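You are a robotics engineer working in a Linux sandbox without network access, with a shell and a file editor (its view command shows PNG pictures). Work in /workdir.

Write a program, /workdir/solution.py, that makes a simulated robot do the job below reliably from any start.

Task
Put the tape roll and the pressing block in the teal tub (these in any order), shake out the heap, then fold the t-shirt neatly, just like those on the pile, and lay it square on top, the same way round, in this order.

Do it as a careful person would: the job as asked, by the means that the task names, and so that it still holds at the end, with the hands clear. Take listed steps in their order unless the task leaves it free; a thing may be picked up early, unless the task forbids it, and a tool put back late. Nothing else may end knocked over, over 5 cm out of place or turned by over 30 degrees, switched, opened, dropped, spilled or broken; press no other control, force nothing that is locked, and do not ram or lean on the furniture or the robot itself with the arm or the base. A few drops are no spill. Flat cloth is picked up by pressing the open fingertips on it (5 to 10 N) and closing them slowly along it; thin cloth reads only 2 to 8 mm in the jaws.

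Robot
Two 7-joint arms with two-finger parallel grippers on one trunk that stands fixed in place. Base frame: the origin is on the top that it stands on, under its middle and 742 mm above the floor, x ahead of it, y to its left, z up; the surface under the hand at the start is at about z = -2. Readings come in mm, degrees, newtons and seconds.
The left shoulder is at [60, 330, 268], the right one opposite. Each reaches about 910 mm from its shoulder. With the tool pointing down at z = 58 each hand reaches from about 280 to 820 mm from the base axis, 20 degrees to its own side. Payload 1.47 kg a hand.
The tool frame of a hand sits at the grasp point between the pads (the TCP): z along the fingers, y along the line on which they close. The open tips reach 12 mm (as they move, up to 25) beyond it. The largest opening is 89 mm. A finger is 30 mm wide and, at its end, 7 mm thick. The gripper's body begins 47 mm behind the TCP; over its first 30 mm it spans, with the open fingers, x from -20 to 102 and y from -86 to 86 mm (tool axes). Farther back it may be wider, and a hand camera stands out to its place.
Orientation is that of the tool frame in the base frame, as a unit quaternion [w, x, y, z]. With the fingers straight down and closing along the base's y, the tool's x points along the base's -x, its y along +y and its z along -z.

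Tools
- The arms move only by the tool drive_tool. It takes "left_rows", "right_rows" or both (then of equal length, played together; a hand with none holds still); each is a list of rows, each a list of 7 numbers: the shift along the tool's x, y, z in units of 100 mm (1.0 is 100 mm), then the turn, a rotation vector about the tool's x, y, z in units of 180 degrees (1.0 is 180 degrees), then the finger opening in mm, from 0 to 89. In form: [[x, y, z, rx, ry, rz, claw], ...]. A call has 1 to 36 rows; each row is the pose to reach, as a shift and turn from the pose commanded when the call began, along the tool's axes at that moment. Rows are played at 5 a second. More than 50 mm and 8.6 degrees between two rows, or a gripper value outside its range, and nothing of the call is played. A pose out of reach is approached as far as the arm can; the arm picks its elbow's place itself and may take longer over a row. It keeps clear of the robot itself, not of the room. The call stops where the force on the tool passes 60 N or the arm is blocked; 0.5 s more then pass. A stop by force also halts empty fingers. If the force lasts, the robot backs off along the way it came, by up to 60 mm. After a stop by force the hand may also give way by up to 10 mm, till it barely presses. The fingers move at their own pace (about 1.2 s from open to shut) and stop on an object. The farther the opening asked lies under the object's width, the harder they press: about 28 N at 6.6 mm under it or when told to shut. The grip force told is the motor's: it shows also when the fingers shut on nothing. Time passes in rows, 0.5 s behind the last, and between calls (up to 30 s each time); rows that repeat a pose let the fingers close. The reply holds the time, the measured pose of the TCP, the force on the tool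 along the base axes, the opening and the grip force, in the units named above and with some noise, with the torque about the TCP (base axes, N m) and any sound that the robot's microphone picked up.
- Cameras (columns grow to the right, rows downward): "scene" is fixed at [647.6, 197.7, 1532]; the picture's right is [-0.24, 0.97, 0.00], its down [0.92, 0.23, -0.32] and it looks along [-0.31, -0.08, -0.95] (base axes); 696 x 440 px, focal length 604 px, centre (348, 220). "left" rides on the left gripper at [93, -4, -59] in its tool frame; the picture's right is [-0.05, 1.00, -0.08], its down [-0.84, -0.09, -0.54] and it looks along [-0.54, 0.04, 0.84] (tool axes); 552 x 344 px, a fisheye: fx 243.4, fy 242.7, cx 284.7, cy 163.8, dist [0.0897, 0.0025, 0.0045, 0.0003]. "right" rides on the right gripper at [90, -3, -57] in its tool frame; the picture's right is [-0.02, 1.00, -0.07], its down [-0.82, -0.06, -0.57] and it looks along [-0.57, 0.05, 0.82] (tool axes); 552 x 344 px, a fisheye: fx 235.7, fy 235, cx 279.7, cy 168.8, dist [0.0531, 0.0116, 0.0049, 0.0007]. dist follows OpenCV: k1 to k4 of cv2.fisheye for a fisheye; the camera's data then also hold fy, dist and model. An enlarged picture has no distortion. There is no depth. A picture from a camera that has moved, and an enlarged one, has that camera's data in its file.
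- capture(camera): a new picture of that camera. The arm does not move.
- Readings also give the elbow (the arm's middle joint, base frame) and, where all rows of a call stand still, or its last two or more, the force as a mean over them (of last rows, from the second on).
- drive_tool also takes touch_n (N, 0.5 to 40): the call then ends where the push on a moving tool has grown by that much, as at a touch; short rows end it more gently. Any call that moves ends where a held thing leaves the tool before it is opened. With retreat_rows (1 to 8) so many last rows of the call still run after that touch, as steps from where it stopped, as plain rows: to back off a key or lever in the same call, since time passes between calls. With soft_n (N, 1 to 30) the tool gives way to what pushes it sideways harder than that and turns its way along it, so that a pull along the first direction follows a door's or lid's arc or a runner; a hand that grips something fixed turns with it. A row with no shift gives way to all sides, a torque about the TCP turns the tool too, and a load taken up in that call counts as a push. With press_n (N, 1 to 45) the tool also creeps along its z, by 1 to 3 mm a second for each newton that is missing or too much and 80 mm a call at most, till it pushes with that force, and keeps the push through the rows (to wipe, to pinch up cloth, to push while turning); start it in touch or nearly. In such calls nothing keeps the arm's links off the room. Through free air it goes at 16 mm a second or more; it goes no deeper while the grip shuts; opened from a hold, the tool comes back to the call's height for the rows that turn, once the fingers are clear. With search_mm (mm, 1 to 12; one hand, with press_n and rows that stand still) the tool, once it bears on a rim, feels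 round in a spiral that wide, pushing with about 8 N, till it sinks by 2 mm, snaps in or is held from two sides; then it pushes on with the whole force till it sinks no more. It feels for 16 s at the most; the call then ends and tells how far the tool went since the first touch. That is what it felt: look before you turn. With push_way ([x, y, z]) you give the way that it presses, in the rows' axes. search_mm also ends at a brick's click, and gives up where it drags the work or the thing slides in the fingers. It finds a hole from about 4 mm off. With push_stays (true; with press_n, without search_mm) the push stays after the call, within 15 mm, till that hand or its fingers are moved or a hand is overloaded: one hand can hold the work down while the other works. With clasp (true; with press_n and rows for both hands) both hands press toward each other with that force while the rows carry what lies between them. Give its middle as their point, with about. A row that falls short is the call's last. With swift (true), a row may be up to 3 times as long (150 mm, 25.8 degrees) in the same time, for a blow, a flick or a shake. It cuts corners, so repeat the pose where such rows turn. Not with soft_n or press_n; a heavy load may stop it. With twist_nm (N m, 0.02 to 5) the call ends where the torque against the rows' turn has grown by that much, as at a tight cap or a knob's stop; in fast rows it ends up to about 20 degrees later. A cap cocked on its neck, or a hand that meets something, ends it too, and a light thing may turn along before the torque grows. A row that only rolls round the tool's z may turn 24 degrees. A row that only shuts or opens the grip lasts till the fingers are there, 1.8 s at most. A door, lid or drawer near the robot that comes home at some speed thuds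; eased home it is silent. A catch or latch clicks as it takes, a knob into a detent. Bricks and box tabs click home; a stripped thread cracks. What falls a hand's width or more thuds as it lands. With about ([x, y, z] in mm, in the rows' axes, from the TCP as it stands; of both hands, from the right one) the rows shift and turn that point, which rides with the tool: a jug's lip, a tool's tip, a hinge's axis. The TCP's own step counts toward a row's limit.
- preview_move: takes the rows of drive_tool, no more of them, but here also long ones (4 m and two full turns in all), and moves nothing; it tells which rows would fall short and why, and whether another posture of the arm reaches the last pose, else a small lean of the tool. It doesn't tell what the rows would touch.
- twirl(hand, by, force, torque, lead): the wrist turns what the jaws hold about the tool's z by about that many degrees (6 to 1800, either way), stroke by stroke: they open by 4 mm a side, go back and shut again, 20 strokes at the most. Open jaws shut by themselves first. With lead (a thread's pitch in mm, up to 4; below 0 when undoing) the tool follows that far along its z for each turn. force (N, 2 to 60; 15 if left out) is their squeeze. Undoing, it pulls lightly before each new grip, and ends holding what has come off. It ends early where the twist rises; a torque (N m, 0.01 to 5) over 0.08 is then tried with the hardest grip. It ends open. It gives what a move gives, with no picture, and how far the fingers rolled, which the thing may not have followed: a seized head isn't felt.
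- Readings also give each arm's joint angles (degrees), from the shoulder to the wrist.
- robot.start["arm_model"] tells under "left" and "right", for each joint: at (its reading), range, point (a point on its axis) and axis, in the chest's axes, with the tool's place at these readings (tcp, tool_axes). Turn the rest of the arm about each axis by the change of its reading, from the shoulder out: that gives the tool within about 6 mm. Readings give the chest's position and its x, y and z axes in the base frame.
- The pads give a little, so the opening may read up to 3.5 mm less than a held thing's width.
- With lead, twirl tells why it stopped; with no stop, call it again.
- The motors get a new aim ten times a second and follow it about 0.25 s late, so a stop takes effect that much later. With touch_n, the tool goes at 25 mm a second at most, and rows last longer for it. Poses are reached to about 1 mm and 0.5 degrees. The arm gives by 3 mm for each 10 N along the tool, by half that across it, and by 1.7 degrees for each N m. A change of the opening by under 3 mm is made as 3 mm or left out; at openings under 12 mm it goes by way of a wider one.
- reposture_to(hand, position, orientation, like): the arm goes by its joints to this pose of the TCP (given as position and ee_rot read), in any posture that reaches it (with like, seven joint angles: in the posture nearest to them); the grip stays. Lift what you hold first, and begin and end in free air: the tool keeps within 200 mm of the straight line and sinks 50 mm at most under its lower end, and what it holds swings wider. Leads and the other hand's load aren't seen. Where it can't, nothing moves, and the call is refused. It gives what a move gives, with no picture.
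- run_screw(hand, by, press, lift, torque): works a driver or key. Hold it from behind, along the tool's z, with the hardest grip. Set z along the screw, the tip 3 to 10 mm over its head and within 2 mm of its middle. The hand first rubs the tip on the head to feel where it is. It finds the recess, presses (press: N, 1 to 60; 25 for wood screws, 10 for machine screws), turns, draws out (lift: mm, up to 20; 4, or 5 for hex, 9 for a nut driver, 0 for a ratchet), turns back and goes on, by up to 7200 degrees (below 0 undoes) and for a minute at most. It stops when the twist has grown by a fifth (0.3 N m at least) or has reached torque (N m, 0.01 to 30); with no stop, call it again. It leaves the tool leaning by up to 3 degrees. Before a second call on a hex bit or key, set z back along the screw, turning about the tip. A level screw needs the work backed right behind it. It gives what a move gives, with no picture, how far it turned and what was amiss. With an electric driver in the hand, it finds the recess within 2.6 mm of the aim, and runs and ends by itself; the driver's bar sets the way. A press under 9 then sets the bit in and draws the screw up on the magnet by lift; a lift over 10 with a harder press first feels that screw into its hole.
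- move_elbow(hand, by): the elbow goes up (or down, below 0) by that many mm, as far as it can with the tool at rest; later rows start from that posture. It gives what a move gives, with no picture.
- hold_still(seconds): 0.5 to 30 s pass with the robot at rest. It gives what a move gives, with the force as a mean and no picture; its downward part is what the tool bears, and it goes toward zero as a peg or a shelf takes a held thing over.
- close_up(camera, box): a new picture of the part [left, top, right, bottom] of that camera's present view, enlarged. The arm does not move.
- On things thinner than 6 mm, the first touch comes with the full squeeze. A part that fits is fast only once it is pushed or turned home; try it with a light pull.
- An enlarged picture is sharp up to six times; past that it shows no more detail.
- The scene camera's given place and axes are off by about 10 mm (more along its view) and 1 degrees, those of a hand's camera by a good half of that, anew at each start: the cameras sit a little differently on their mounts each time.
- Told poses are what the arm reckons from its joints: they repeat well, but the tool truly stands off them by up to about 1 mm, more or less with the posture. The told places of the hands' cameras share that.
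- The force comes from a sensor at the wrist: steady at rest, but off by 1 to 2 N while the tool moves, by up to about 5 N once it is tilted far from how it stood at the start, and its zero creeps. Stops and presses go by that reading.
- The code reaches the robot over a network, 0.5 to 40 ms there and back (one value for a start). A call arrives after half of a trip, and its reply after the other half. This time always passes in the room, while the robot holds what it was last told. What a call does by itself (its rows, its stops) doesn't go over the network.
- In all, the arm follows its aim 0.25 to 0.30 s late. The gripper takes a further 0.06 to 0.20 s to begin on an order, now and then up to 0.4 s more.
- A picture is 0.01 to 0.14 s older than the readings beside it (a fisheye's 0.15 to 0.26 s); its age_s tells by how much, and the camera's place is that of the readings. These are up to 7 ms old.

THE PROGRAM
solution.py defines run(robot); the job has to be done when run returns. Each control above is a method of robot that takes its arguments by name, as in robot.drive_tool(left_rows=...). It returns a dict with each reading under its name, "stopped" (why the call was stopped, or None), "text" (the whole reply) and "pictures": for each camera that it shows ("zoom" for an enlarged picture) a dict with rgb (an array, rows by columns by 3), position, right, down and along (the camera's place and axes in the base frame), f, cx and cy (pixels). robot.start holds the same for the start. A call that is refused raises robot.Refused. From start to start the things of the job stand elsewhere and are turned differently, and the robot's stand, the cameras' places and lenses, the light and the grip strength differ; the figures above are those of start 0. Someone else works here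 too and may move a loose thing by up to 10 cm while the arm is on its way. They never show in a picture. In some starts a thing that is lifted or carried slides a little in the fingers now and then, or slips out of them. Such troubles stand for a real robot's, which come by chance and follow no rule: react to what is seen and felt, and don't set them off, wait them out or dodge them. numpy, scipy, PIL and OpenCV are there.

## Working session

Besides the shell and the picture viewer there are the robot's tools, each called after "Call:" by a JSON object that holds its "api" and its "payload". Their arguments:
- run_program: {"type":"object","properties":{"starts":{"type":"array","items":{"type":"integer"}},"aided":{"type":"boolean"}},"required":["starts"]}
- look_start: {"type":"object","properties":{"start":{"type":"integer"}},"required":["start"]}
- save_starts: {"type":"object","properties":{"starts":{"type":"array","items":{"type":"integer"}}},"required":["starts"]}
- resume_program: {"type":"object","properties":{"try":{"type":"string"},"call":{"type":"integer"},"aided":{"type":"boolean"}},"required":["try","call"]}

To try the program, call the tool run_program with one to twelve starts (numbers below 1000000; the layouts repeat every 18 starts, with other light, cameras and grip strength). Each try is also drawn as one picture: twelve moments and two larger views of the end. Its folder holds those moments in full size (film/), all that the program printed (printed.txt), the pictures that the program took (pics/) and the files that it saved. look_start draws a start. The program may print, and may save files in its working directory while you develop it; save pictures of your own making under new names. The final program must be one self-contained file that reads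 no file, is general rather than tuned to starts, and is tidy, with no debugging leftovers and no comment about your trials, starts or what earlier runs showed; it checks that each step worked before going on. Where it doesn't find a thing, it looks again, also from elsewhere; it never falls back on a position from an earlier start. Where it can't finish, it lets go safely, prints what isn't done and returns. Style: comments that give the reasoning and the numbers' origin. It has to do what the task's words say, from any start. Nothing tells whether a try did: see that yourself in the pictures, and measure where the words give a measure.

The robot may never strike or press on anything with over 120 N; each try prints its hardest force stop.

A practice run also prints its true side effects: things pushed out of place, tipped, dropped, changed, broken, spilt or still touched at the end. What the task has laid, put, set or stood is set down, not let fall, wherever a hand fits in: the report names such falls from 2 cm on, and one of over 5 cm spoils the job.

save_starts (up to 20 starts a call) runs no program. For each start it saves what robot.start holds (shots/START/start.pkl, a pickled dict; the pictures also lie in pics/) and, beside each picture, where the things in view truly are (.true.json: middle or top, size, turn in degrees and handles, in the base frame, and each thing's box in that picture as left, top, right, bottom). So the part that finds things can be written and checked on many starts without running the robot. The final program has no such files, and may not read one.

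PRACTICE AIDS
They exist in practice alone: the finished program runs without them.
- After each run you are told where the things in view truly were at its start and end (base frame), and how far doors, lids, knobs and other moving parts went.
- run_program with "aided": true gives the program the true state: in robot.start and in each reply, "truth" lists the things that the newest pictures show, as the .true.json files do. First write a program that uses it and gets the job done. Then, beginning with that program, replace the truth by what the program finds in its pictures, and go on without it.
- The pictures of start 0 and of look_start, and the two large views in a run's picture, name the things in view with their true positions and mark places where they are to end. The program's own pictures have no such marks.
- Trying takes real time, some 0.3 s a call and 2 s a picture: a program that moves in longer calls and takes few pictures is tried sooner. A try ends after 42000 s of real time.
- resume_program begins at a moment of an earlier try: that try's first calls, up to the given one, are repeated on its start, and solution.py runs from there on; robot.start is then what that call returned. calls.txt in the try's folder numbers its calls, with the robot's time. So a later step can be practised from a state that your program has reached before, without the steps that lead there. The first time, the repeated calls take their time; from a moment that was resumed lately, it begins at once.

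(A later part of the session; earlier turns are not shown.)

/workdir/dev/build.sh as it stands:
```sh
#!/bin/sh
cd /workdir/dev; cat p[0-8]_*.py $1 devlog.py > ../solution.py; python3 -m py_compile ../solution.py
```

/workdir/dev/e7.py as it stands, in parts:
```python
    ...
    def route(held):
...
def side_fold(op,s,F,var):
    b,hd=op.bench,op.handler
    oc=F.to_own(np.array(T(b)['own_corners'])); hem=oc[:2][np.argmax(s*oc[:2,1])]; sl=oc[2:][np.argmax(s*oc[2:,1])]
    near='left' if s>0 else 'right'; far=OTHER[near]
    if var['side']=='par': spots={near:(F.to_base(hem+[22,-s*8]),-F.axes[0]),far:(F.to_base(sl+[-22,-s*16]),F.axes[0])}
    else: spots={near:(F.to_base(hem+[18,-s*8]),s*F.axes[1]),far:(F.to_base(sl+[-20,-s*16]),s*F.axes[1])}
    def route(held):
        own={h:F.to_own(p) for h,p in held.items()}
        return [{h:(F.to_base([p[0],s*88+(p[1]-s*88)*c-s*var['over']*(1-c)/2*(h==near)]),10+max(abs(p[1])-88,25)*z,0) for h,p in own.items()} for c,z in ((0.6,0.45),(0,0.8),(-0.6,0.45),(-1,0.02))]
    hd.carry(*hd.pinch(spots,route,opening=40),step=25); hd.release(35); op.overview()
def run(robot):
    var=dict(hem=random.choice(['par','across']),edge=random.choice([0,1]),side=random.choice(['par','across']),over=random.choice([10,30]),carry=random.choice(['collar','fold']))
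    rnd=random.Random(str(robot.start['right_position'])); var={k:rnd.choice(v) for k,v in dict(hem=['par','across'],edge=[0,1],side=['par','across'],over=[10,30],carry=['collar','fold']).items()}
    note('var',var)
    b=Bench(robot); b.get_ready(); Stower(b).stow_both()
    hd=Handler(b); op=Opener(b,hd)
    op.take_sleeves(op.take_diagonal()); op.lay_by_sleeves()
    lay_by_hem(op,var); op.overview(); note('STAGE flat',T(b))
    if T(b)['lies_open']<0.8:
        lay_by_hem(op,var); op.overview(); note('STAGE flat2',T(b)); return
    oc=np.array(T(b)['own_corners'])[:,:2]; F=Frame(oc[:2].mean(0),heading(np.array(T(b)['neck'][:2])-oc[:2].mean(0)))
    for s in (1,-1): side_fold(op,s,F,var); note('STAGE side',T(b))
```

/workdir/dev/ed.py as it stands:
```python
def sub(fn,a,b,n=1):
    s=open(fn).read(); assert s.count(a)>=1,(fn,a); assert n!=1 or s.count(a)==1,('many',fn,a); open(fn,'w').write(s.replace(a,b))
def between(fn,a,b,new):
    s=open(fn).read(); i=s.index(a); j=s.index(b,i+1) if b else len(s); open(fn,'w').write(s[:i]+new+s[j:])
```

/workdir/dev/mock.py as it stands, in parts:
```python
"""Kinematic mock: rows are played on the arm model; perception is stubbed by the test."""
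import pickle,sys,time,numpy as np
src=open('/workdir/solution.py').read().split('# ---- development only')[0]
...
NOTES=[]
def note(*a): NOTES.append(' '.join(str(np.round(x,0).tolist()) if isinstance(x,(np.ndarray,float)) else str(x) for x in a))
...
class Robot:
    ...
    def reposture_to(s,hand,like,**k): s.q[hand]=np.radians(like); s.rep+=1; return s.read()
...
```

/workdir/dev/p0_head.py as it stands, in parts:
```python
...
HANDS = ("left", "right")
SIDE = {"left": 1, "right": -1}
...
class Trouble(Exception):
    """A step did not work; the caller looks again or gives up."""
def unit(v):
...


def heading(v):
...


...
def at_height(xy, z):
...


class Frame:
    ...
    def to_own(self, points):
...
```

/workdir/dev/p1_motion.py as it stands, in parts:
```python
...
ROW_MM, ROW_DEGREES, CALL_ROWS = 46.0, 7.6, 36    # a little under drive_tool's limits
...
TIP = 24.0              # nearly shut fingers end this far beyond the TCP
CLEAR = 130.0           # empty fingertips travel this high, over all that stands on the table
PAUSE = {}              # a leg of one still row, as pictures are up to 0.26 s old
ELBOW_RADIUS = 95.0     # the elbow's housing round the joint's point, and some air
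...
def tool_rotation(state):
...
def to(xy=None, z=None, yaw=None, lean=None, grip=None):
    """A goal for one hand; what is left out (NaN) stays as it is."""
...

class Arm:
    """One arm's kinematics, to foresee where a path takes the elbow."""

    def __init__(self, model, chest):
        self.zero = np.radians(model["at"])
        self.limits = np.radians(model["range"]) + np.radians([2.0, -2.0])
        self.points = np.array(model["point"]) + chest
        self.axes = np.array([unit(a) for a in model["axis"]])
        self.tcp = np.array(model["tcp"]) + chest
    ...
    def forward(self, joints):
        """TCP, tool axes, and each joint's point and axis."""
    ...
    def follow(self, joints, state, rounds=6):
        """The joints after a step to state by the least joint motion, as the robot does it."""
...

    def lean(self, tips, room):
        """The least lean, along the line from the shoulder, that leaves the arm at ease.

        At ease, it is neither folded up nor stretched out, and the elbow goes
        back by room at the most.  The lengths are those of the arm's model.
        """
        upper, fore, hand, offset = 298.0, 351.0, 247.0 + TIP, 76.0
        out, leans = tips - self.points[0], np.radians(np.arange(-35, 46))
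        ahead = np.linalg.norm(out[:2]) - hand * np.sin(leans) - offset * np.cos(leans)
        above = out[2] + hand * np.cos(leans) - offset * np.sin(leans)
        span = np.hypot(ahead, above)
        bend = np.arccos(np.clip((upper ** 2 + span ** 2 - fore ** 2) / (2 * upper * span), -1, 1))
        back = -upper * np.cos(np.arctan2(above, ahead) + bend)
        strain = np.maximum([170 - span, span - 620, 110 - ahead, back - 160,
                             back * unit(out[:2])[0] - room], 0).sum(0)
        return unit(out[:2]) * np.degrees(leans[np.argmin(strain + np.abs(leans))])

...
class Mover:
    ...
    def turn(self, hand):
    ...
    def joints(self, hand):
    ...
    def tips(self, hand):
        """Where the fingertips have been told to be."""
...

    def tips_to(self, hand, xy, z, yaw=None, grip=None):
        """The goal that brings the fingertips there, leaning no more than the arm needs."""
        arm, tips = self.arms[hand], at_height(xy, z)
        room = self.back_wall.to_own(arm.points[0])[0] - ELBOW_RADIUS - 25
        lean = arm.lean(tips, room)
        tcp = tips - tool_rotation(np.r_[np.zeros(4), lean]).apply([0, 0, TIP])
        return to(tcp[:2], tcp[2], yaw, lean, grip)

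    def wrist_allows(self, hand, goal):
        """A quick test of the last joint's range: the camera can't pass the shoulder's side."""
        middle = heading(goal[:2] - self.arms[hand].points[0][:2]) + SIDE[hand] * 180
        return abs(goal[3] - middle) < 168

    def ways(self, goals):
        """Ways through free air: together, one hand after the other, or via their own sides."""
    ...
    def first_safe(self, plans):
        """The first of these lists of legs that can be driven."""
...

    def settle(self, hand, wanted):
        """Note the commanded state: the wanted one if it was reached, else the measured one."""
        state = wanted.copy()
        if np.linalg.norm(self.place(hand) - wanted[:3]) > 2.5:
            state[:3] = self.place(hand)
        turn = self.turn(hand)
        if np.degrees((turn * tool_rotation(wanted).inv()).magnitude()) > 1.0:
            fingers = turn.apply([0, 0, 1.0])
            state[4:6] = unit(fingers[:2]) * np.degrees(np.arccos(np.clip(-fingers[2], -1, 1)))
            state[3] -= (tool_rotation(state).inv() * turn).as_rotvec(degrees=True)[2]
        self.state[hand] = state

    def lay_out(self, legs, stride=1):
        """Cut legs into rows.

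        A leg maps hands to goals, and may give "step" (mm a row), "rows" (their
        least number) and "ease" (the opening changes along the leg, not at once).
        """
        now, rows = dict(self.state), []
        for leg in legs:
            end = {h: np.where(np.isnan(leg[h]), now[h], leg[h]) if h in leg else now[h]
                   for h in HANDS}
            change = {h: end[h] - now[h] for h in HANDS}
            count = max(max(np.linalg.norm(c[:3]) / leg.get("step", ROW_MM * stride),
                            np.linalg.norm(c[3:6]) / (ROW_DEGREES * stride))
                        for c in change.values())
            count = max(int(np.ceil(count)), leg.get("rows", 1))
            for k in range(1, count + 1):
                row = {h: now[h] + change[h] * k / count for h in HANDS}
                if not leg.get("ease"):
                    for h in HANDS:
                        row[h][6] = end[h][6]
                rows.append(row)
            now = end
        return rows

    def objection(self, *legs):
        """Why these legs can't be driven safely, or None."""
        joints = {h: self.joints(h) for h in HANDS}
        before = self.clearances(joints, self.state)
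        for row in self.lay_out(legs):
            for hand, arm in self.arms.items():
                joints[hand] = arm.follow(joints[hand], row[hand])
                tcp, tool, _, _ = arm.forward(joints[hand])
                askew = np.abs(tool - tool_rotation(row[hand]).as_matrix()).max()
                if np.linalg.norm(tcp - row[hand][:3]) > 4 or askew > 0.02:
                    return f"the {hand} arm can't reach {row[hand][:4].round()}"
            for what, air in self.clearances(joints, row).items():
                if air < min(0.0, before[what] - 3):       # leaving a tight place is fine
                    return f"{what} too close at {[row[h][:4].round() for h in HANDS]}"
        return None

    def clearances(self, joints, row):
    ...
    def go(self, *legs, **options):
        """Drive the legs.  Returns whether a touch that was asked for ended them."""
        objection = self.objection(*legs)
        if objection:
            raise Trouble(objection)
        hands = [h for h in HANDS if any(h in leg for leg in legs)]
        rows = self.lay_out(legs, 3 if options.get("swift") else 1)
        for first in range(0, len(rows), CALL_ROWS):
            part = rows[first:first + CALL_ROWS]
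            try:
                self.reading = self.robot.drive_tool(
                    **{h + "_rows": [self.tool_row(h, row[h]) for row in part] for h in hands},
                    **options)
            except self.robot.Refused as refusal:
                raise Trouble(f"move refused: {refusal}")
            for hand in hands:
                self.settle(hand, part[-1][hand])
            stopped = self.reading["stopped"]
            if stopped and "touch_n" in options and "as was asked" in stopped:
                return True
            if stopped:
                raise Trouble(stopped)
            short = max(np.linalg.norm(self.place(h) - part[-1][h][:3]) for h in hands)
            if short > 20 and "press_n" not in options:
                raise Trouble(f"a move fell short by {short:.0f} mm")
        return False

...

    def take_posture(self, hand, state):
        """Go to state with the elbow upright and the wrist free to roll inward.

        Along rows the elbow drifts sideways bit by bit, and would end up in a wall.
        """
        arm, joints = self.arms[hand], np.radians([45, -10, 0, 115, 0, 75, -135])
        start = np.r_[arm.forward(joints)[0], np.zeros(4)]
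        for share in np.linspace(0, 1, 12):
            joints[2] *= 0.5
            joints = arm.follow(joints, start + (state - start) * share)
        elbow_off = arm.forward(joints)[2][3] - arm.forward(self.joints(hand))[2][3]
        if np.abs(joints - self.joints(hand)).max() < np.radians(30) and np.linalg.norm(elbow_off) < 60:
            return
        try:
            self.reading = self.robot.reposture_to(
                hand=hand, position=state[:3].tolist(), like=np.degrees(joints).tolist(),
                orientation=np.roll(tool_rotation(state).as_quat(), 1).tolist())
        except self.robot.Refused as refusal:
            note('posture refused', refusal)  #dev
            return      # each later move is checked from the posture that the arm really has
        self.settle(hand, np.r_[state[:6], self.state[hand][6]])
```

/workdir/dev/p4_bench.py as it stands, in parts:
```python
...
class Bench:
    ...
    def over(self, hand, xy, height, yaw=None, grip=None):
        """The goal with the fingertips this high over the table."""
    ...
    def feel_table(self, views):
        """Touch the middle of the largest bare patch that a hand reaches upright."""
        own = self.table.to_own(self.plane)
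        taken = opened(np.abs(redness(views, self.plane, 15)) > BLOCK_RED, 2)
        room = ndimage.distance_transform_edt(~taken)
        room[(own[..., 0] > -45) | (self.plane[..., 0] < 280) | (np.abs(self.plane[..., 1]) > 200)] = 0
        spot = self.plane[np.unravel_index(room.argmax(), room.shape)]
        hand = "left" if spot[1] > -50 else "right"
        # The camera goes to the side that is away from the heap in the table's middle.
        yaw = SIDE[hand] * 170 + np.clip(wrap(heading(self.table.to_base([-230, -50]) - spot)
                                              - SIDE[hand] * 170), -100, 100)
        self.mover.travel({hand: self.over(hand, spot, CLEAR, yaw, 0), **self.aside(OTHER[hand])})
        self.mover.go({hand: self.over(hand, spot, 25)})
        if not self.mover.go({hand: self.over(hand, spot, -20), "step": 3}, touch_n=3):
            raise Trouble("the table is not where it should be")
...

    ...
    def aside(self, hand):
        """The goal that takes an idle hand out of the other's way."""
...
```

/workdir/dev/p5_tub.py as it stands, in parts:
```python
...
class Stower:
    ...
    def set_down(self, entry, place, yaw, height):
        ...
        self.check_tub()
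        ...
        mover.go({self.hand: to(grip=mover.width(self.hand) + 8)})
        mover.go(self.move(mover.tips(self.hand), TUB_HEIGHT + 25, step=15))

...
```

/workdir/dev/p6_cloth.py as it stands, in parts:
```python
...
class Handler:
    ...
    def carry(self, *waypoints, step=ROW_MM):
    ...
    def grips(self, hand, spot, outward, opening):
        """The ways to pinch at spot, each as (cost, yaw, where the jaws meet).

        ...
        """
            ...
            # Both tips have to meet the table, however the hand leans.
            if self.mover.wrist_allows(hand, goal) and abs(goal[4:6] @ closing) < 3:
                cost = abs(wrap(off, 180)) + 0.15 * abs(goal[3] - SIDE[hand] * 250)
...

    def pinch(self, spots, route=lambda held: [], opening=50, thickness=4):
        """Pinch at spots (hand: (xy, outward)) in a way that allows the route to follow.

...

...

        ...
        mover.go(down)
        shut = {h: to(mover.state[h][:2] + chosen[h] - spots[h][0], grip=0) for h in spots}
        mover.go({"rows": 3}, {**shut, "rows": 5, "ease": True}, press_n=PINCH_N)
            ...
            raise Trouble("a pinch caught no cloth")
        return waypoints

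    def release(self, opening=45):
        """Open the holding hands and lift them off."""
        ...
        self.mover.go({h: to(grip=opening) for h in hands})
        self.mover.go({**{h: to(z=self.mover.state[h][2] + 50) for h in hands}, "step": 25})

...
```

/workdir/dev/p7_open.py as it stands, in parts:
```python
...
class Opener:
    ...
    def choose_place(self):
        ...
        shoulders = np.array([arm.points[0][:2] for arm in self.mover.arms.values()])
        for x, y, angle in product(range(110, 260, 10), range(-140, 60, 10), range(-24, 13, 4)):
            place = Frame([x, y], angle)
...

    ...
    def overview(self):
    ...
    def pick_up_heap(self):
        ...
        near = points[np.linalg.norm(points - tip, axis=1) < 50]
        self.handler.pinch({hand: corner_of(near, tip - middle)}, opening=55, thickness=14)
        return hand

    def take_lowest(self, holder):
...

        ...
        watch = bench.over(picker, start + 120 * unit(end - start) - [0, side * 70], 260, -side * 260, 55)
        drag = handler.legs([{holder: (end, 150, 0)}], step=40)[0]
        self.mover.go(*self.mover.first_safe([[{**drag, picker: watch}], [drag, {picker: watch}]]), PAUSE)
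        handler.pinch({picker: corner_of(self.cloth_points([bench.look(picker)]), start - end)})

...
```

```bash
cd /workdir/dev && python3 - <<'E'
from ed import *
F='p1_motion.py'
sub(F,"[45, -10, 0, 115, 0, 75, -135]","[55, -10, 0, 115, 0, 75, -125]")
sub(F,"            joints[2] *= 0.5\n","")
sub(F,"back * unit(out[:2])[0] - room]","back * max(unit(out[:2])[0], 0.85) - room]")
sub(F,"np.arange(-35, 46))","np.arange(-35, 46, 0.5))")
between(F,'    def tips_to(','    def wrist_allows','''    def lean_at(self, hand, tips):
        arm = self.arms[hand]
        return arm.lean(tips, self.back_wall.to_own(arm.points[0])[0] - ELBOW_RADIUS - 30)

    def tips_to(self, hand, xy, z, yaw=None, grip=None):
        """The goal that brings the fingertips there, leaning no more than the arm needs."""
        lean = self.lean_at(hand, at_height(xy, z))
        tcp = at_height(xy, z) - tool_rotation(np.r_[np.zeros(4), lean]).apply([0, 0, TIP])
        return to(tcp[:2], tcp[2], yaw, lean, grip)

''')
between(F,'        now, rows = dict(self.state), []','    def objection','''        now, rows = dict(self.state), []
        for leg in legs:
            end = {h: np.where(np.isnan(leg[h]), now[h], leg[h]) if h in leg else now[h]
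                   for h in HANDS}
            count, too_long = leg.get("rows", 1), 2.0
            while too_long > 1:
                lines = {h: self.line(h, now[h], end[h], count) for h in HANDS}
                steps = np.diff(list(lines.values()), axis=1)
                too_long = max(
                    np.linalg.norm(steps[..., :3], axis=2).max() / leg.get("step", ROW_MM * stride),
                    np.linalg.norm(steps[..., 3:6], axis=2).max() / (ROW_DEGREES * stride))
                count = max(count + 1, int(count * too_long))
            if not leg.get("ease"):
                for hand in HANDS:
                    lines[hand][:, 6] = end[hand][6]
            rows += [dict(zip(HANDS, row)) for row in zip(lines["left"][1:], lines["right"][1:])]
            now = end
        return rows

    def line(self, hand, start, end, count):
        """States along a straight line; on a long one the hand leans as each place needs."""
        line = np.linspace(start, end, count + 1)
        if np.linalg.norm(end[:3] - start[:3]) > 110:
            needed = np.array([self.lean_at(hand, state[:3] - [0, 0, TIP]) for state in line])
            line[:, 4:6] += needed - np.linspace(needed[0], needed[-1], count + 1)
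        return line

''')
E
./build.sh e7.py; python3 t_mock.py 2 6 10 3 1 8 9 12 13 & python3 t_mock.py 0 5 14 17 4 7 11 15 16; wait
```

```text
TROUBLE arms too close at [array([320., 150., 430.,   0.]), array([387.,  75., 252.,  10.])] ['side_fold', 'pinch', 'first_safe']
2 cpu 5 t 198 cloth 94 rep 9 gap [500.0, 2.0] [237.0, -233.0] place [110.0, 0.0] 0.0 81 ['objection arms too close at [array([237., 137., 306., 120.]), array([ 366.,    7.,  306., -120.])]']
TROUBLE arms too close at [array([ 399., -248.,   30.,  235.]), array([ 188.,  -89.,   30., -110.])] ['side_fold', 'pinch', 'go']
6 cpu 3 t 150 cloth 78 rep 7 gap [610.0, -106.0] [117.0, -330.0] place [190.0, 40.0] -20.0 22 ['objection arms too close at [array([429.,   7., 332.,  88.]), array([ 343., -126.,  332.,  -97.])]']
10 cpu 4 t 255 cloth 102 rep 11 gap [488.0, -120.0] [49.0, -291.0] place [120.0, 0.0] -12.0 30 ['objection back wall too close at [array([187., 119., 188., 224.]), array([ 449.,   97.,  188., -245.])]']
TROUBLE back wall too close at [array([420., 150., 430.,   0.]), array([ 175., -115.,  189., -185.])] ['side_fold', 'pinch', 'first_safe']
3 cpu 5 t 223 cloth 99 rep 11 gap [594.0, -110.0] [102.0, -322.0] place [160.0, 10.0] -20.0 88 ['objection back wall too close at [array([238., 119., 172., 231.]), array([ 516.,   76.,  172., -268.])]']
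TROUBLE side wall too close at [array([233., 162., 161., 242.]), array([ 134., -102.,  161., -121.])] ['overview', 'travel', 'first_safe']
1 cpu 4 t 192 cloth 95 rep 9 gap [590.0, -68.0] [149.0, -285.0] place [150.0, 40.0] -24.0 30 ['objection back wall too close at [array([234., 143., 172., 227.]), array([ 510.,   80.,  172., -271.])]']
TROUBLE back wall too close at [array([249.,  69., 111., 260.]), array([ 271., -210.,  111., -260.])] ['lay_by_sleeves', 'release', 'go']
8 cpu 1 t 73 cloth 59 rep 3 gap [609.0, -43.0] [153.0, -239.0] place [180.0, 30.0] -12.0 0 []
TROUBLE back wall too close at [array([203., 116., 154., 260.]), array([ 221., -162.,  154., -260.])] ['lay_by_hem', 'overview', 'travel', 'first_safe']
9 cpu 1 t 74 cloth 60 rep 3 gap [561.0, -2.0] [202.0, -206.0] place [110.0, 0.0] 0.0 5 ['objection back wall too close at [array([203., 116., 154., 260.]), array([ 221., -162.,  154., -260.])]']
TROUBLE back wall too close at [array([232.,  87.,  86., 260.]), array([ 248., -192.,   86., -260.])] ['lay_by_sleeves', 'release', 'go']
12 cpu 1 t 72 cloth 59 rep 2 gap [589.0, -34.0] [179.0, -247.0] place [160.0, 0.0] 0.0 0 []
TROUBLE side wall too close at [array([170., 106., 154., 180.]), array([ 172., -102.,  154., -180.])] ['overview', 'travel', 'first_safe']
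13 cpu 1 t 107 cloth 74 rep 5 gap [601.0, -17.0] [237.0, -271.0] place [150.0, 0.0] 0.0 5 ['objection side wall too close at [array([170., 106., 154., 180.]), array([ 172., -102.,  154., -180.])]']
0 cpu 4 t 247 cloth 103 rep 8 gap [525.0, -83.0] [151.0, -316.0] place [120.0, 0.0] -8.0 22 ['objection back wall too close at [array([185., 121., 189., 227.]), array([ 443.,  117.,  189., -240.])]']
5 cpu 4 t 246 cloth 103 rep 7 gap [557.0, -119.0] [58.0, -296.0] place [170.0, 30.0] -24.0 29 ['objection back wall too close at [array([247., 133., 165., 233.]), array([ 531.,   77.,  165., -279.])]']
TROUBLE post too close at [array([412., -86., 100., 236.]), array([ 115.,  -70.,   49., -124.])] ['side_fold', 'pinch', 'first_safe']
14 cpu 6 t 220 cloth 100 rep 10 gap [509.0, -79.0] [121.0, -279.0] place [110.0, -10.0] -4.0 84 ['objection back wall too close at [array([167., 115., 189., 230.]), array([ 422.,  128.,  189., -237.])]']
17 cpu 4 t 248 cloth 102 rep 9 gap [608.0, -76.0] [177.0, -330.0] place [170.0, 20.0] -16.0 32 ['objection back wall too close at [array([236., 131., 166., 241.]), array([ 522.,  115.,  166., -271.])]']
TROUBLE arms too close at [array([392., 150., 430.,   0.]), array([ 449.,   41.,  251., -120.])] ['side_fold', 'pinch', 'first_safe']
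4 cpu 5 t 199 cloth 95 rep 9 gap [565.0, -116.0] [92.0, -324.0] place [140.0, -10.0] -8.0 87 ['objection back wall too close at [array([219., 115., 204., 212.]), array([ 462.,   92.,  204., -225.])]']
7 cpu 4 t 248 cloth 104 rep 11 gap [544.0, -81.0] [145.0, -307.0] place [130.0, 0.0] -8.0 28 ["objection the right arm can't reach [ 356. -101.   40. -307.]"]
11 cpu 4 t 247 cloth 103 rep 10 gap [525.0, -114.0] [92.0, -322.0] place [140.0, 20.0] -20.0 35 ['objection back wall too close at [array([226., 131., 194., 212.]), array([ 481.,   65.,  194., -245.])]']
TROUBLE back wall too close at [array([599., 238., 171., 250.]), array([ 306.,  -31.,  273., -253.])] ['take_diagonal', 'take_lowest', 'pinch', 'first_safe']
15 cpu 1 t 40 cloth 25 rep 2 gap [577.0, 42.0] [271.0, -187.0] place [150.0, 0.0] 8.0 60 ['objection back wall too close at [array([599., 238., 171., 250.]), array([ 292.,  -30.,  248., -254.])]']
TROUBLE side wall too close at [array([251., 201., 203., 232.]), array([ 251., -201.,  203., -232.])] ['overview', 'travel', 'first_safe']
16 cpu 3 t 190 cloth 95 rep 7 gap [527.0, 0.0] [233.0, -232.0] place [110.0, 0.0] 0.0 26 ['objection arms too close at [array([252., 137., 306., 120.]), array([ 381.,    7.,  306., -120.])]']
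```

```bash
cd /workdir/dev && python3 - <<'E'
from ed import *
sub('mock.py',"        return r\n","""        if os.environ.get('V'):
            f=sys._getframe(2); st=[]
            while f and len(st)<3: st.append(f.f_code.co_name); f=f.f_back
            print('<'.join(st[1:])[:24].ljust(24),*[str(r[h+'_position'].round().astype(int).tolist()+r[h+'_joint angles'].round().astype(int).tolist()[:6]).replace(' ','') for h in HANDS])
        return r
""")
sub('mock.py','import pickle,','import os,pickle,')
E
V=1 python3 t_mock.py 13
```

```text
bench<<module>           [402,295,288,63,-40,-44,131,-26,81] [420,-150,430,19,6,3,75,8,118]
bench<<module>           [419,150,430,40,6,-21,75,10,118] [420,-150,430,19,6,3,75,8,118]
travel<overview          [419,150,430,40,6,-21,75,10,118] [420,-150,430,19,6,3,75,8,118]
travel<pinch             [429,340,251,12,-21,-12,133,-5,67] [337,12,151,28,0,23,130,0,50]
pinch<pick_up_heap       [429,340,251,12,-21,-12,133,-5,67] [336,12,40,29,15,21,135,-10,32]
pinch<pick_up_heap       [429,340,251,12,-21,-12,133,-5,67] [339,-15,40,27,12,21,139,-9,30]
carry<take_lowest        [429,340,251,12,-21,-12,133,-5,67] [226,14,531,30,-6,30,70,3,115]
shake<take_lowest        [429,340,251,12,-21,-12,133,-5,67] [226,14,531,25,-6,35,70,4,115]
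take_lowest<take_diagona [333,31,281,26,-15,20,123,5,71] [647,-194,171,6,29,9,88,-5,64]
travel<pinch             [440,-116,151,31,28,23,94,-12,60] [647,-194,171,6,29,9,88,-5,64]
travel<pinch             [441,-116,151,59,27,-12,95,6,59] [647,-194,171,6,29,9,88,-5,64]
pinch<take_lowest        [441,-116,30,58,37,-10,99,9,44] [647,-194,171,6,29,9,88,-5,64]
pinch<take_lowest        [464,-125,30,57,41,-10,93,9,47] [647,-194,171,6,29,9,88,-5,64]
let_go<take_diagonal     [464,-125,30,57,41,-10,93,9,47] [430,-340,251,-5,-20,3,133,1,67]
carry<take_lowest        [236,-84,531,73,6,-7,58,1,112] [430,-340,251,-5,-20,3,133,1,67]
shake<take_lowest        [236,-84,531,75,6,-9,58,1,112] [430,-340,251,-5,-20,3,133,1,67]
take_lowest<take_diagona [625,179,171,41,28,-32,93,16,63] [335,-88,281,6,-25,29,129,13,74]
travel<pinch             [625,179,171,41,28,-32,93,16,63] [264,-75,151,18,-26,33,152,18,52]
pinch<take_lowest        [625,179,171,41,28,-32,93,16,63] [264,-75,30,9,-2,43,158,3,23]
pinch<take_lowest        [625,179,171,41,28,-32,93,16,63] [283,-60,30,8,3,41,154,-5,24]
carry<hold_out           [449,188,371,55,-14,-30,106,-7,86] [495,-249,371,-14,-7,23,101,3,86]
stretch<hold_out         [447,208,371,54,-16,-31,108,-8,86] [497,-269,371,-15,-7,21,101,3,86]
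shake<take_sleeves       [448,200,371,55,-15,-31,107,-8,86] [496,-261,371,-15,-7,22,101,3,86]
carry<take_sleeves       [330,171,151,56,-27,-26,154,-15,52] [375,-256,151,-11,-25,24,152,13,51]
carry<take_sleeves       [336,111,121,63,-14,-25,150,-9,43] [368,-197,121,-8,-19,32,153,14,44]
take_sleeves<<module>    [336,111,121,63,-14,-25,150,-9,43] [549,-139,241,-12,12,36,102,-8,68]
travel<pinch             [336,111,121,63,-14,-25,150,-9,43] [549,-109,151,-6,20,33,108,-13,56]
travel<pinch             [336,111,121,63,-14,-25,150,-9,43] [549,-109,151,38,18,-15,108,5,55]
pinch<take_sleeves       [336,111,121,63,-14,-25,150,-9,43] [549,-109,30,36,30,-12,113,10,39]
pinch<take_sleeves       [336,111,121,63,-14,-25,150,-9,43] [524,-106,30,38,27,-13,118,9,36]
carry<hold_out           [456,120,411,61,-4,-31,91,-2,93] [488,-180,411,37,-3,-17,90,-1,93]
stretch<hold_out         [454,139,411,60,-7,-32,93,-4,93] [490,-200,411,36,-4,-18,91,-1,93]
shake<lay_by_sleeves     [455,132,411,61,-6,-32,92,-3,93] [489,-192,411,37,-3,-18,90,-1,93]
carry<lay_by_sleeves     [239,86,61,73,-13,-21,162,-10,30] [268,-193,61,42,-25,-11,172,-8,32]
release<lay_by_sleeves   [239,86,61,73,-13,-21,162,-10,30] [268,-193,61,42,-25,-11,172,-8,32]
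release<lay_by_sleeves   [239,86,111,72,-23,-20,160,-11,43] [268,-193,111,42,-36,-10,169,-8,47]
travel<overview          [414,148,422,145,-55,-63,76,-36,128] [415,-151,422,132,-16,-96,79,-4,115]
travel<overview          [419,150,430,148,-55,-63,72,-38,131] [419,-150,429,137,-20,-97,75,-7,117]
travel<overview          [419,150,430,40,6,-21,75,10,118] [419,-150,429,137,-20,-97,75,-7,117]
travel<overview          [419,150,430,40,6,-21,75,10,118] [419,-150,430,40,6,-21,75,10,118]
travel<pinch             [530,87,151,53,18,-28,110,10,55] [553,-133,151,49,18,-30,109,11,55]
pinch<lay_by_hem         [530,87,30,49,30,-23,114,18,39] [553,-133,30,45,31,-25,114,20,39]
pinch<lay_by_hem         [532,66,30,50,32,-22,111,18,40] [551,-112,30,47,32,-24,112,20,40]
carry<lay_by_hem         [450,89,441,60,0,-28,81,0,98] [450,-89,441,61,0,-30,81,0,98]
stretch<lay_by_hem       [450,109,441,59,-2,-29,84,-1,98] [450,-109,441,61,-2,-30,84,-1,98]
shake<lay_by_hem         [450,101,441,60,-1,-29,83,-1,98] [450,-101,441,62,-1,-31,83,-1,98]
carry<lay_by_hem         [170,106,29,77,-16,-18,173,-12,22] [170,-106,29,79,-16,-20,173,-14,22]
release<lay_by_hem       [170,106,29,77,-16,-18,173,-12,22] [170,-106,29,79,-16,-20,173,-14,22]
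release<lay_by_hem       [170,106,79,76,-30,-16,171,-13,38] [170,-106,79,78,-30,-18,171,-14,38]
TROUBLE side wall too close at [array([170., 106., 154., 180.]), array([ 172., -102.,  154., -180.])] ['overview', 'travel', 'first_safe']
13 cpu 2 t 107 cloth 74 rep 5 gap [601.0, -17.0] [237.0, -271.0] place [150.0, 0.0] 0.0 5 ['objection side wall too close at [array([170., 106., 154., 180.]), array([ 172., -102.,  154., -180.])]']
```

```bash
cd /workdir/dev && python3 - <<'E'
from ed import *
F='p1_motion.py'
between(F,'    def wrist_allows','    def settle(self','''    def nearest_yaw(self, hand, xy, yaw):
        """The yaw, kept within the last joint's range: the camera can't pass the shoulder's side."""
        middle = heading(xy[:2] - self.arms[hand].points[0][:2]) + SIDE[hand] * 180
        return float(np.clip(yaw, middle - 165, middle + 165))

    def home(self, hand, yaw):
        """A state high up on the hand's own side, where it can turn freely."""
        xy = np.array([self.back_wall.origin[0] + 630, SIDE[hand] * 190])
        return self.tips_to(hand, xy, 230, self.nearest_yaw(hand, xy, yaw), self.state[hand][6])

    def reach(self, goals):
        """Take the hands to their goals together or, if they would meet, in turn."""
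        for way in ways(goals):
            objection = self.objection(way)
            if not objection:
                self.go(*way, PAUSE)
                return
        raise Trouble(objection)

    def go_home(self, hands):
        low = {h: self.tips_to(h, self.tips(h), CLEAR) for h in hands if self.tips(h)[2] < CLEAR - 15}
        if low:
            self.go(low)
        self.reach({h: self.home(h, self.state[h][3]) for h in hands})

    def travel(self, goals):
        """Take empty hands anywhere; wide turns are made at home, by the joints."""
        if all(abs(goals[h][3] - self.state[h][3]) < 100 and self.tips(h)[2] > CLEAR - 15 for h in goals) \\
                and not self.objection([goals]):
            self.go(goals, PAUSE)
            return
        self.go_home(goals)
        for hand in goals:
            self.take_posture(hand, self.home(hand, goals[hand][3]))
        self.reach(goals)

''')
sub(F,'CLEAR = 130.0           # empty fingertips travel this high, over all that stands on the table','CLEAR = 75.0            # fingertips this high pass over the tub and the pile')
sub(F,'class Arm:','''def ways(goals):
    """The orders in which hands can go to their goals, each as a list of legs."""
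    in_turn = [{h: goal} for h, goal in goals.items()]
    return [[goals], in_turn, in_turn[::-1]] if len(goals) > 1 else [[goals]]


class Arm:''')
sub(F,'def lay_out(self, legs, stride=1):','def lay_out(self, now, legs, stride=1):')
sub(F,'now, rows = dict(self.state), []','rows = []')
sub(F,'''    def objection(self, *legs):
        """Why these legs can't be driven safely, or None."""
        joints = {h: self.joints(h) for h in HANDS}
        before = self.clearances(joints, self.state)
        for row in self.lay_out(legs):''','''    def objection(self, legs, start=()):
        """Why these legs can't be driven safely, or None; start has hands that begin elsewhere."""
        joints = {h: self.arms[h].posture(start[h]) if h in start else self.joints(h) for h in HANDS}
        now = {**self.state, **dict(start)}
        before = self.clearances(joints, now)
        for row in self.lay_out(now, legs):''')
sub(F,'objection = self.objection(*legs)','objection = self.objection(legs)')
sub(F,'self.lay_out(legs, 3','self.lay_out(self.state, legs, 3')
sub(F,'    def lean(self, tips','''    def posture(self, state):
        """The joints for a state, with the elbow about upright and the wrist free to roll inward."""
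        joints = np.radians([55, -10, 0, 115, 0, 75, -125])     # so, over the table's middle at yaw 0
        start = np.r_[self.forward(joints)[0], np.zeros(4)]
        for share in np.linspace(0, 1, 6):
            aim = start + (state - start) * share
            aim[3] = heading(aim[:2] - self.points[0][:2]) - heading(start[:2] - self.points[0][:2])
            joints = self.follow(joints, aim)
        _, tool, _, axes = self.forward(joints)
        joints[6] -= np.radians(state[3] - aim[3]) * np.sign(axes[6] @ tool[:, 2])
        return joints

    def lean(self, tips''')
between(F,'    def take_posture',None,'''    def take_posture(self, hand, state):
        """Go to state by the joints.  Along rows the elbow drifts, and would end up in a wall."""
        joints = self.arms[hand].posture(state)
        try:
            self.reading = self.robot.reposture_to(
                hand=hand, position=state[:3].tolist(), like=np.degrees(joints).tolist(),
                orientation=np.roll(tool_rotation(state).as_quat(), 1).tolist())
        except self.robot.Refused:
            note('posture refused')  #dev
            self.go({hand: state})
            return
        self.settle(hand, np.r_[state[:6], self.state[hand][6]])
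        if self.reading["stopped"]:
            raise Trouble(self.reading["stopped"])


''')
F='p6_cloth.py'
sub(F,"self.mover.wrist_allows(hand, goal) and","self.mover.nearest_yaw(hand, spot, goal[3]) == goal[3] and")
between(F,'    def pinch(self','        shut = ','''    def plan(self, spots, route, opening, thickness):
        """The best grips from which the route can be driven: (start, legs down, where the jaws meet)."""
        bench, mover, objection = self.bench, self.mover, "no way to pinch there"
        empty = [] if self.yaw else HANDS       # while one hand holds, the other is near already
        options = product(*(self.grips(h, *spots[h], opening) for h in spots))
        holding, tries = dict(self.yaw), 0
        for option in sorted(options, key=lambda grips: sum(grip[0] for grip in grips)):
            self.yaw = {**holding, **{h: grip[1] for h, grip in zip(spots, option)}}
            held = {h: grip[2] for h, grip in zip(spots, option)}
            after = self.legs(route(held))
            if any(mover.nearest_yaw(h, goal, goal[3]) != goal[3] for leg in after for h, goal in leg.items()):
                continue
            start = {h: mover.home(h, self.yaw.get(h, SIDE[h] * 250)) for h in empty}
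            idle = {h: bench.aside(h)[h] for h in empty if h not in spots}
            above, down = ({h: bench.over(h, spots[h][0], thickness + height, self.yaw[h], opening)
                            for h in spots} for height in (55 + 2 * thickness, 5))
            for way in ways(above):
                objection = mover.objection([idle, *way, down, *after], start)
                if not objection:
                    return start, [idle, *way, down], held
            note('objection', objection)  #dev
            tries += 1
            if tries == 25:
                break
        self.yaw = holding
        raise Trouble(objection)

    def pinch(self, spots, route=lambda held: [], opening=50, thickness=4):
        """Pinch at spots (hand: (xy, outward)) in a way that allows the route to follow.

        Returns that route's waypoints, which depend on where the jaws meet.
        """
        mover = self.mover
        start, legs, held = self.plan(spots, route, opening, thickness)
        if start:
            mover.go_home(start)
        for hand, state in start.items():
            mover.take_posture(hand, state)
        mover.go(*legs)
''')
sub(F,"chosen[h] - spots","held[h] - spots")
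sub(F,"        return waypoints\n","        return route(held)\n")
sub(F,'''{h: to(z=self.mover.state[h][2] + 50) for h in hands}''','''{h: self.mover.tips_to(h, self.mover.tips(h), self.mover.tips(h)[2] + 45) for h in hands}''')
sub('p0_head.py','islice, ','')
F='p7_open.py'
sub(F,'''        drag = handler.legs([{holder: (end, 150, 0)}], step=40)[0]
        self.mover.go(*self.mover.first_safe([[{**drag, picker: watch}], [drag, {picker: watch}]]), PAUSE)
''','''        self.mover.reach({holder: bench.over(holder, end, 150), picker: watch})
''')
sub(F,"opening=55, thickness=14","opening=55, thickness=18")
sub('p4_bench.py',"self.over(hand, spot, CLEAR, yaw, 0)","self.over(hand, spot, 140, yaw, 0)")
sub('p5_tub.py',"TUB_HEIGHT + 25, step=15","CLEAR, step=15")
sub('e7.py',"    hd.carry(*hd.pinch(spots,route,opening=40),step=25); hd.release(35); op.overview()","""    groups=[spots]
    try: hd.plan(spots,route,40,4); hd.yaw={}
    except Trouble as e: note('SINGLE',s,e); groups=None
    if not groups or var.get('single'): groups=[{near:spots[far]},{near:spots[near]}]
    for g in groups: hd.carry(*hd.pinch(g,route,opening=40),step=25); hd.release(35); op.overview()""")
sub('e7.py',"*(h==near)","*(p[0]<100)")
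sub('e7.py',"over=[10,30],carry=['collar','fold']","over=[10,30],single=[0,0,1]")
sub('t_mock.py',"ob[:1])","ob[:1],[n for n in NOTES if n.startswith('SING')])")
E
sed -i '/random.choice/d' e7.py; ./build.sh e7.py; (python3 t_mock.py 2 6 10 3 1 8 9 12 13 & python3 t_mock.py 0 5 14 17 4 7 11 15 16; wait) | sed 's/array//g; s/  */ /g; s/gap.*place//'
```

```text
0 cpu 2 t 184 cloth 101 rep 32  [120.0, 0.0] -8.0 0 [] []
5 cpu 3 t 188 cloth 100 rep 32  [170.0, 30.0] -24.0 0 [] []
TROUBLE post too close at [([342., 340., 251., 250.]), ([126., -35., 32., -94.])] ['side_fold', 'pinch', 'plan']
14 cpu 4 t 184 cloth 101 rep 32  [110.0, -10.0] -4.0 29 ['objection arms too close at [([391., -65., 154., 176.]), ([ 363., -190., 254., -124.])]'] ['SINGLE -1 arms too close at [([391., -65., 154., 206.]), ([ 363., -190., 254., 10.])]']
17 cpu 2 t 184 cloth 100 rep 32  [170.0, 20.0] -16.0 0 [] []
4 cpu 3 t 185 cloth 100 rep 32  [140.0, -10.0] -8.0 0 [] []
7 cpu 2 t 186 cloth 101 rep 32  [130.0, 0.0] -8.0 0 [] []
11 cpu 2 t 185 cloth 101 rep 32  [140.0, 20.0] -20.0 0 [] []
15 cpu 2 t 187 cloth 102 rep 32  [150.0, 0.0] 8.0 0 [] []
TROUBLE post too close at [([128., 44., 46., 90.]), ([ 358., -340., 251., -250.])] ['side_fold', 'pinch', 'plan']
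16 cpu 4 t 168 cloth 97 rep 28  [110.0, 0.0] 0.0 30 ['objection arms too close at [([379., 190., 254., 135.]), ([ 411., 86., 138., -180.])]'] ['SINGLE 1 arms too close at [([379., 190., 254., -9.]), ([ 411., 86., 138., -210.])]']
TROUBLE post too close at [([128., 44., 46., 90.]), ([ 330., -340., 251., -250.])] ['side_fold', 'pinch', 'plan']
2 cpu 4 t 166 cloth 95 rep 28  [110.0, 0.0] 0.0 30 ['objection arms too close at [([352., 190., 254., 135.]), ([ 396., 46., 154., -180.])]'] ['SINGLE 1 arms too close at [([352., 190., 254., -11.]), ([ 403., 86., 138., -210.])]']
6 cpu 2 t 184 cloth 100 rep 32  [190.0, 40.0] -20.0 0 [] []
10 cpu 2 t 184 cloth 100 rep 32  [120.0, 0.0] -12.0 0 [] []
3 cpu 3 t 184 cloth 100 rep 32  [160.0, 10.0] -20.0 0 [] []
1 cpu 3 t 188 cloth 100 rep 32  [150.0, 40.0] -24.0 0 [] []
8 cpu 2 t 184 cloth 99 rep 32  [180.0, 30.0] -12.0 0 [] []
TROUBLE post too close at [([128., 44., 46., 90.]), ([ 390., -340., 251., -250.])] ['side_fold', 'pinch', 'plan']
9 cpu 4 t 169 cloth 97 rep 28  [110.0, 0.0] 0.0 30 ['objection arms too close at [([412., 190., 254., 135.]), ([ 421., 86., 138., -180.])]'] ['SINGLE 1 arms too close at [([412., 190., 254., -7.]), ([ 421., 86., 138., -210.])]']
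12 cpu 2 t 184 cloth 100 rep 32  [160.0, 0.0] 0.0 0 [] []
13 cpu 2 t 186 cloth 101 rep 32  [150.0, 0.0] 0.0 0 [] []
```

```bash
cd /workdir/dev && sed -i 's/range(110, 260, 10), range(-140/range(130, 260, 10), range(-140/' p7_open.py && ./build.sh e7.py && (python3 t_mock.py 2 9 & python3 t_mock.py 14 16; wait) | sed 's/array//g; s/  */ /g; s/gap.*place//'
```

```text
14 cpu 2 t 184 cloth 101 rep 32  [130.0, -10.0] -4.0 0 [] []
16 cpu 2 t 183 cloth 100 rep 32  [130.0, -10.0] 0.0 0 [] []
2 cpu 2 t 181 cloth 98 rep 32  [130.0, -20.0] 4.0 0 [] []
9 cpu 2 t 185 cloth 101 rep 32  [130.0, 20.0] -4.0 0 [] []
```

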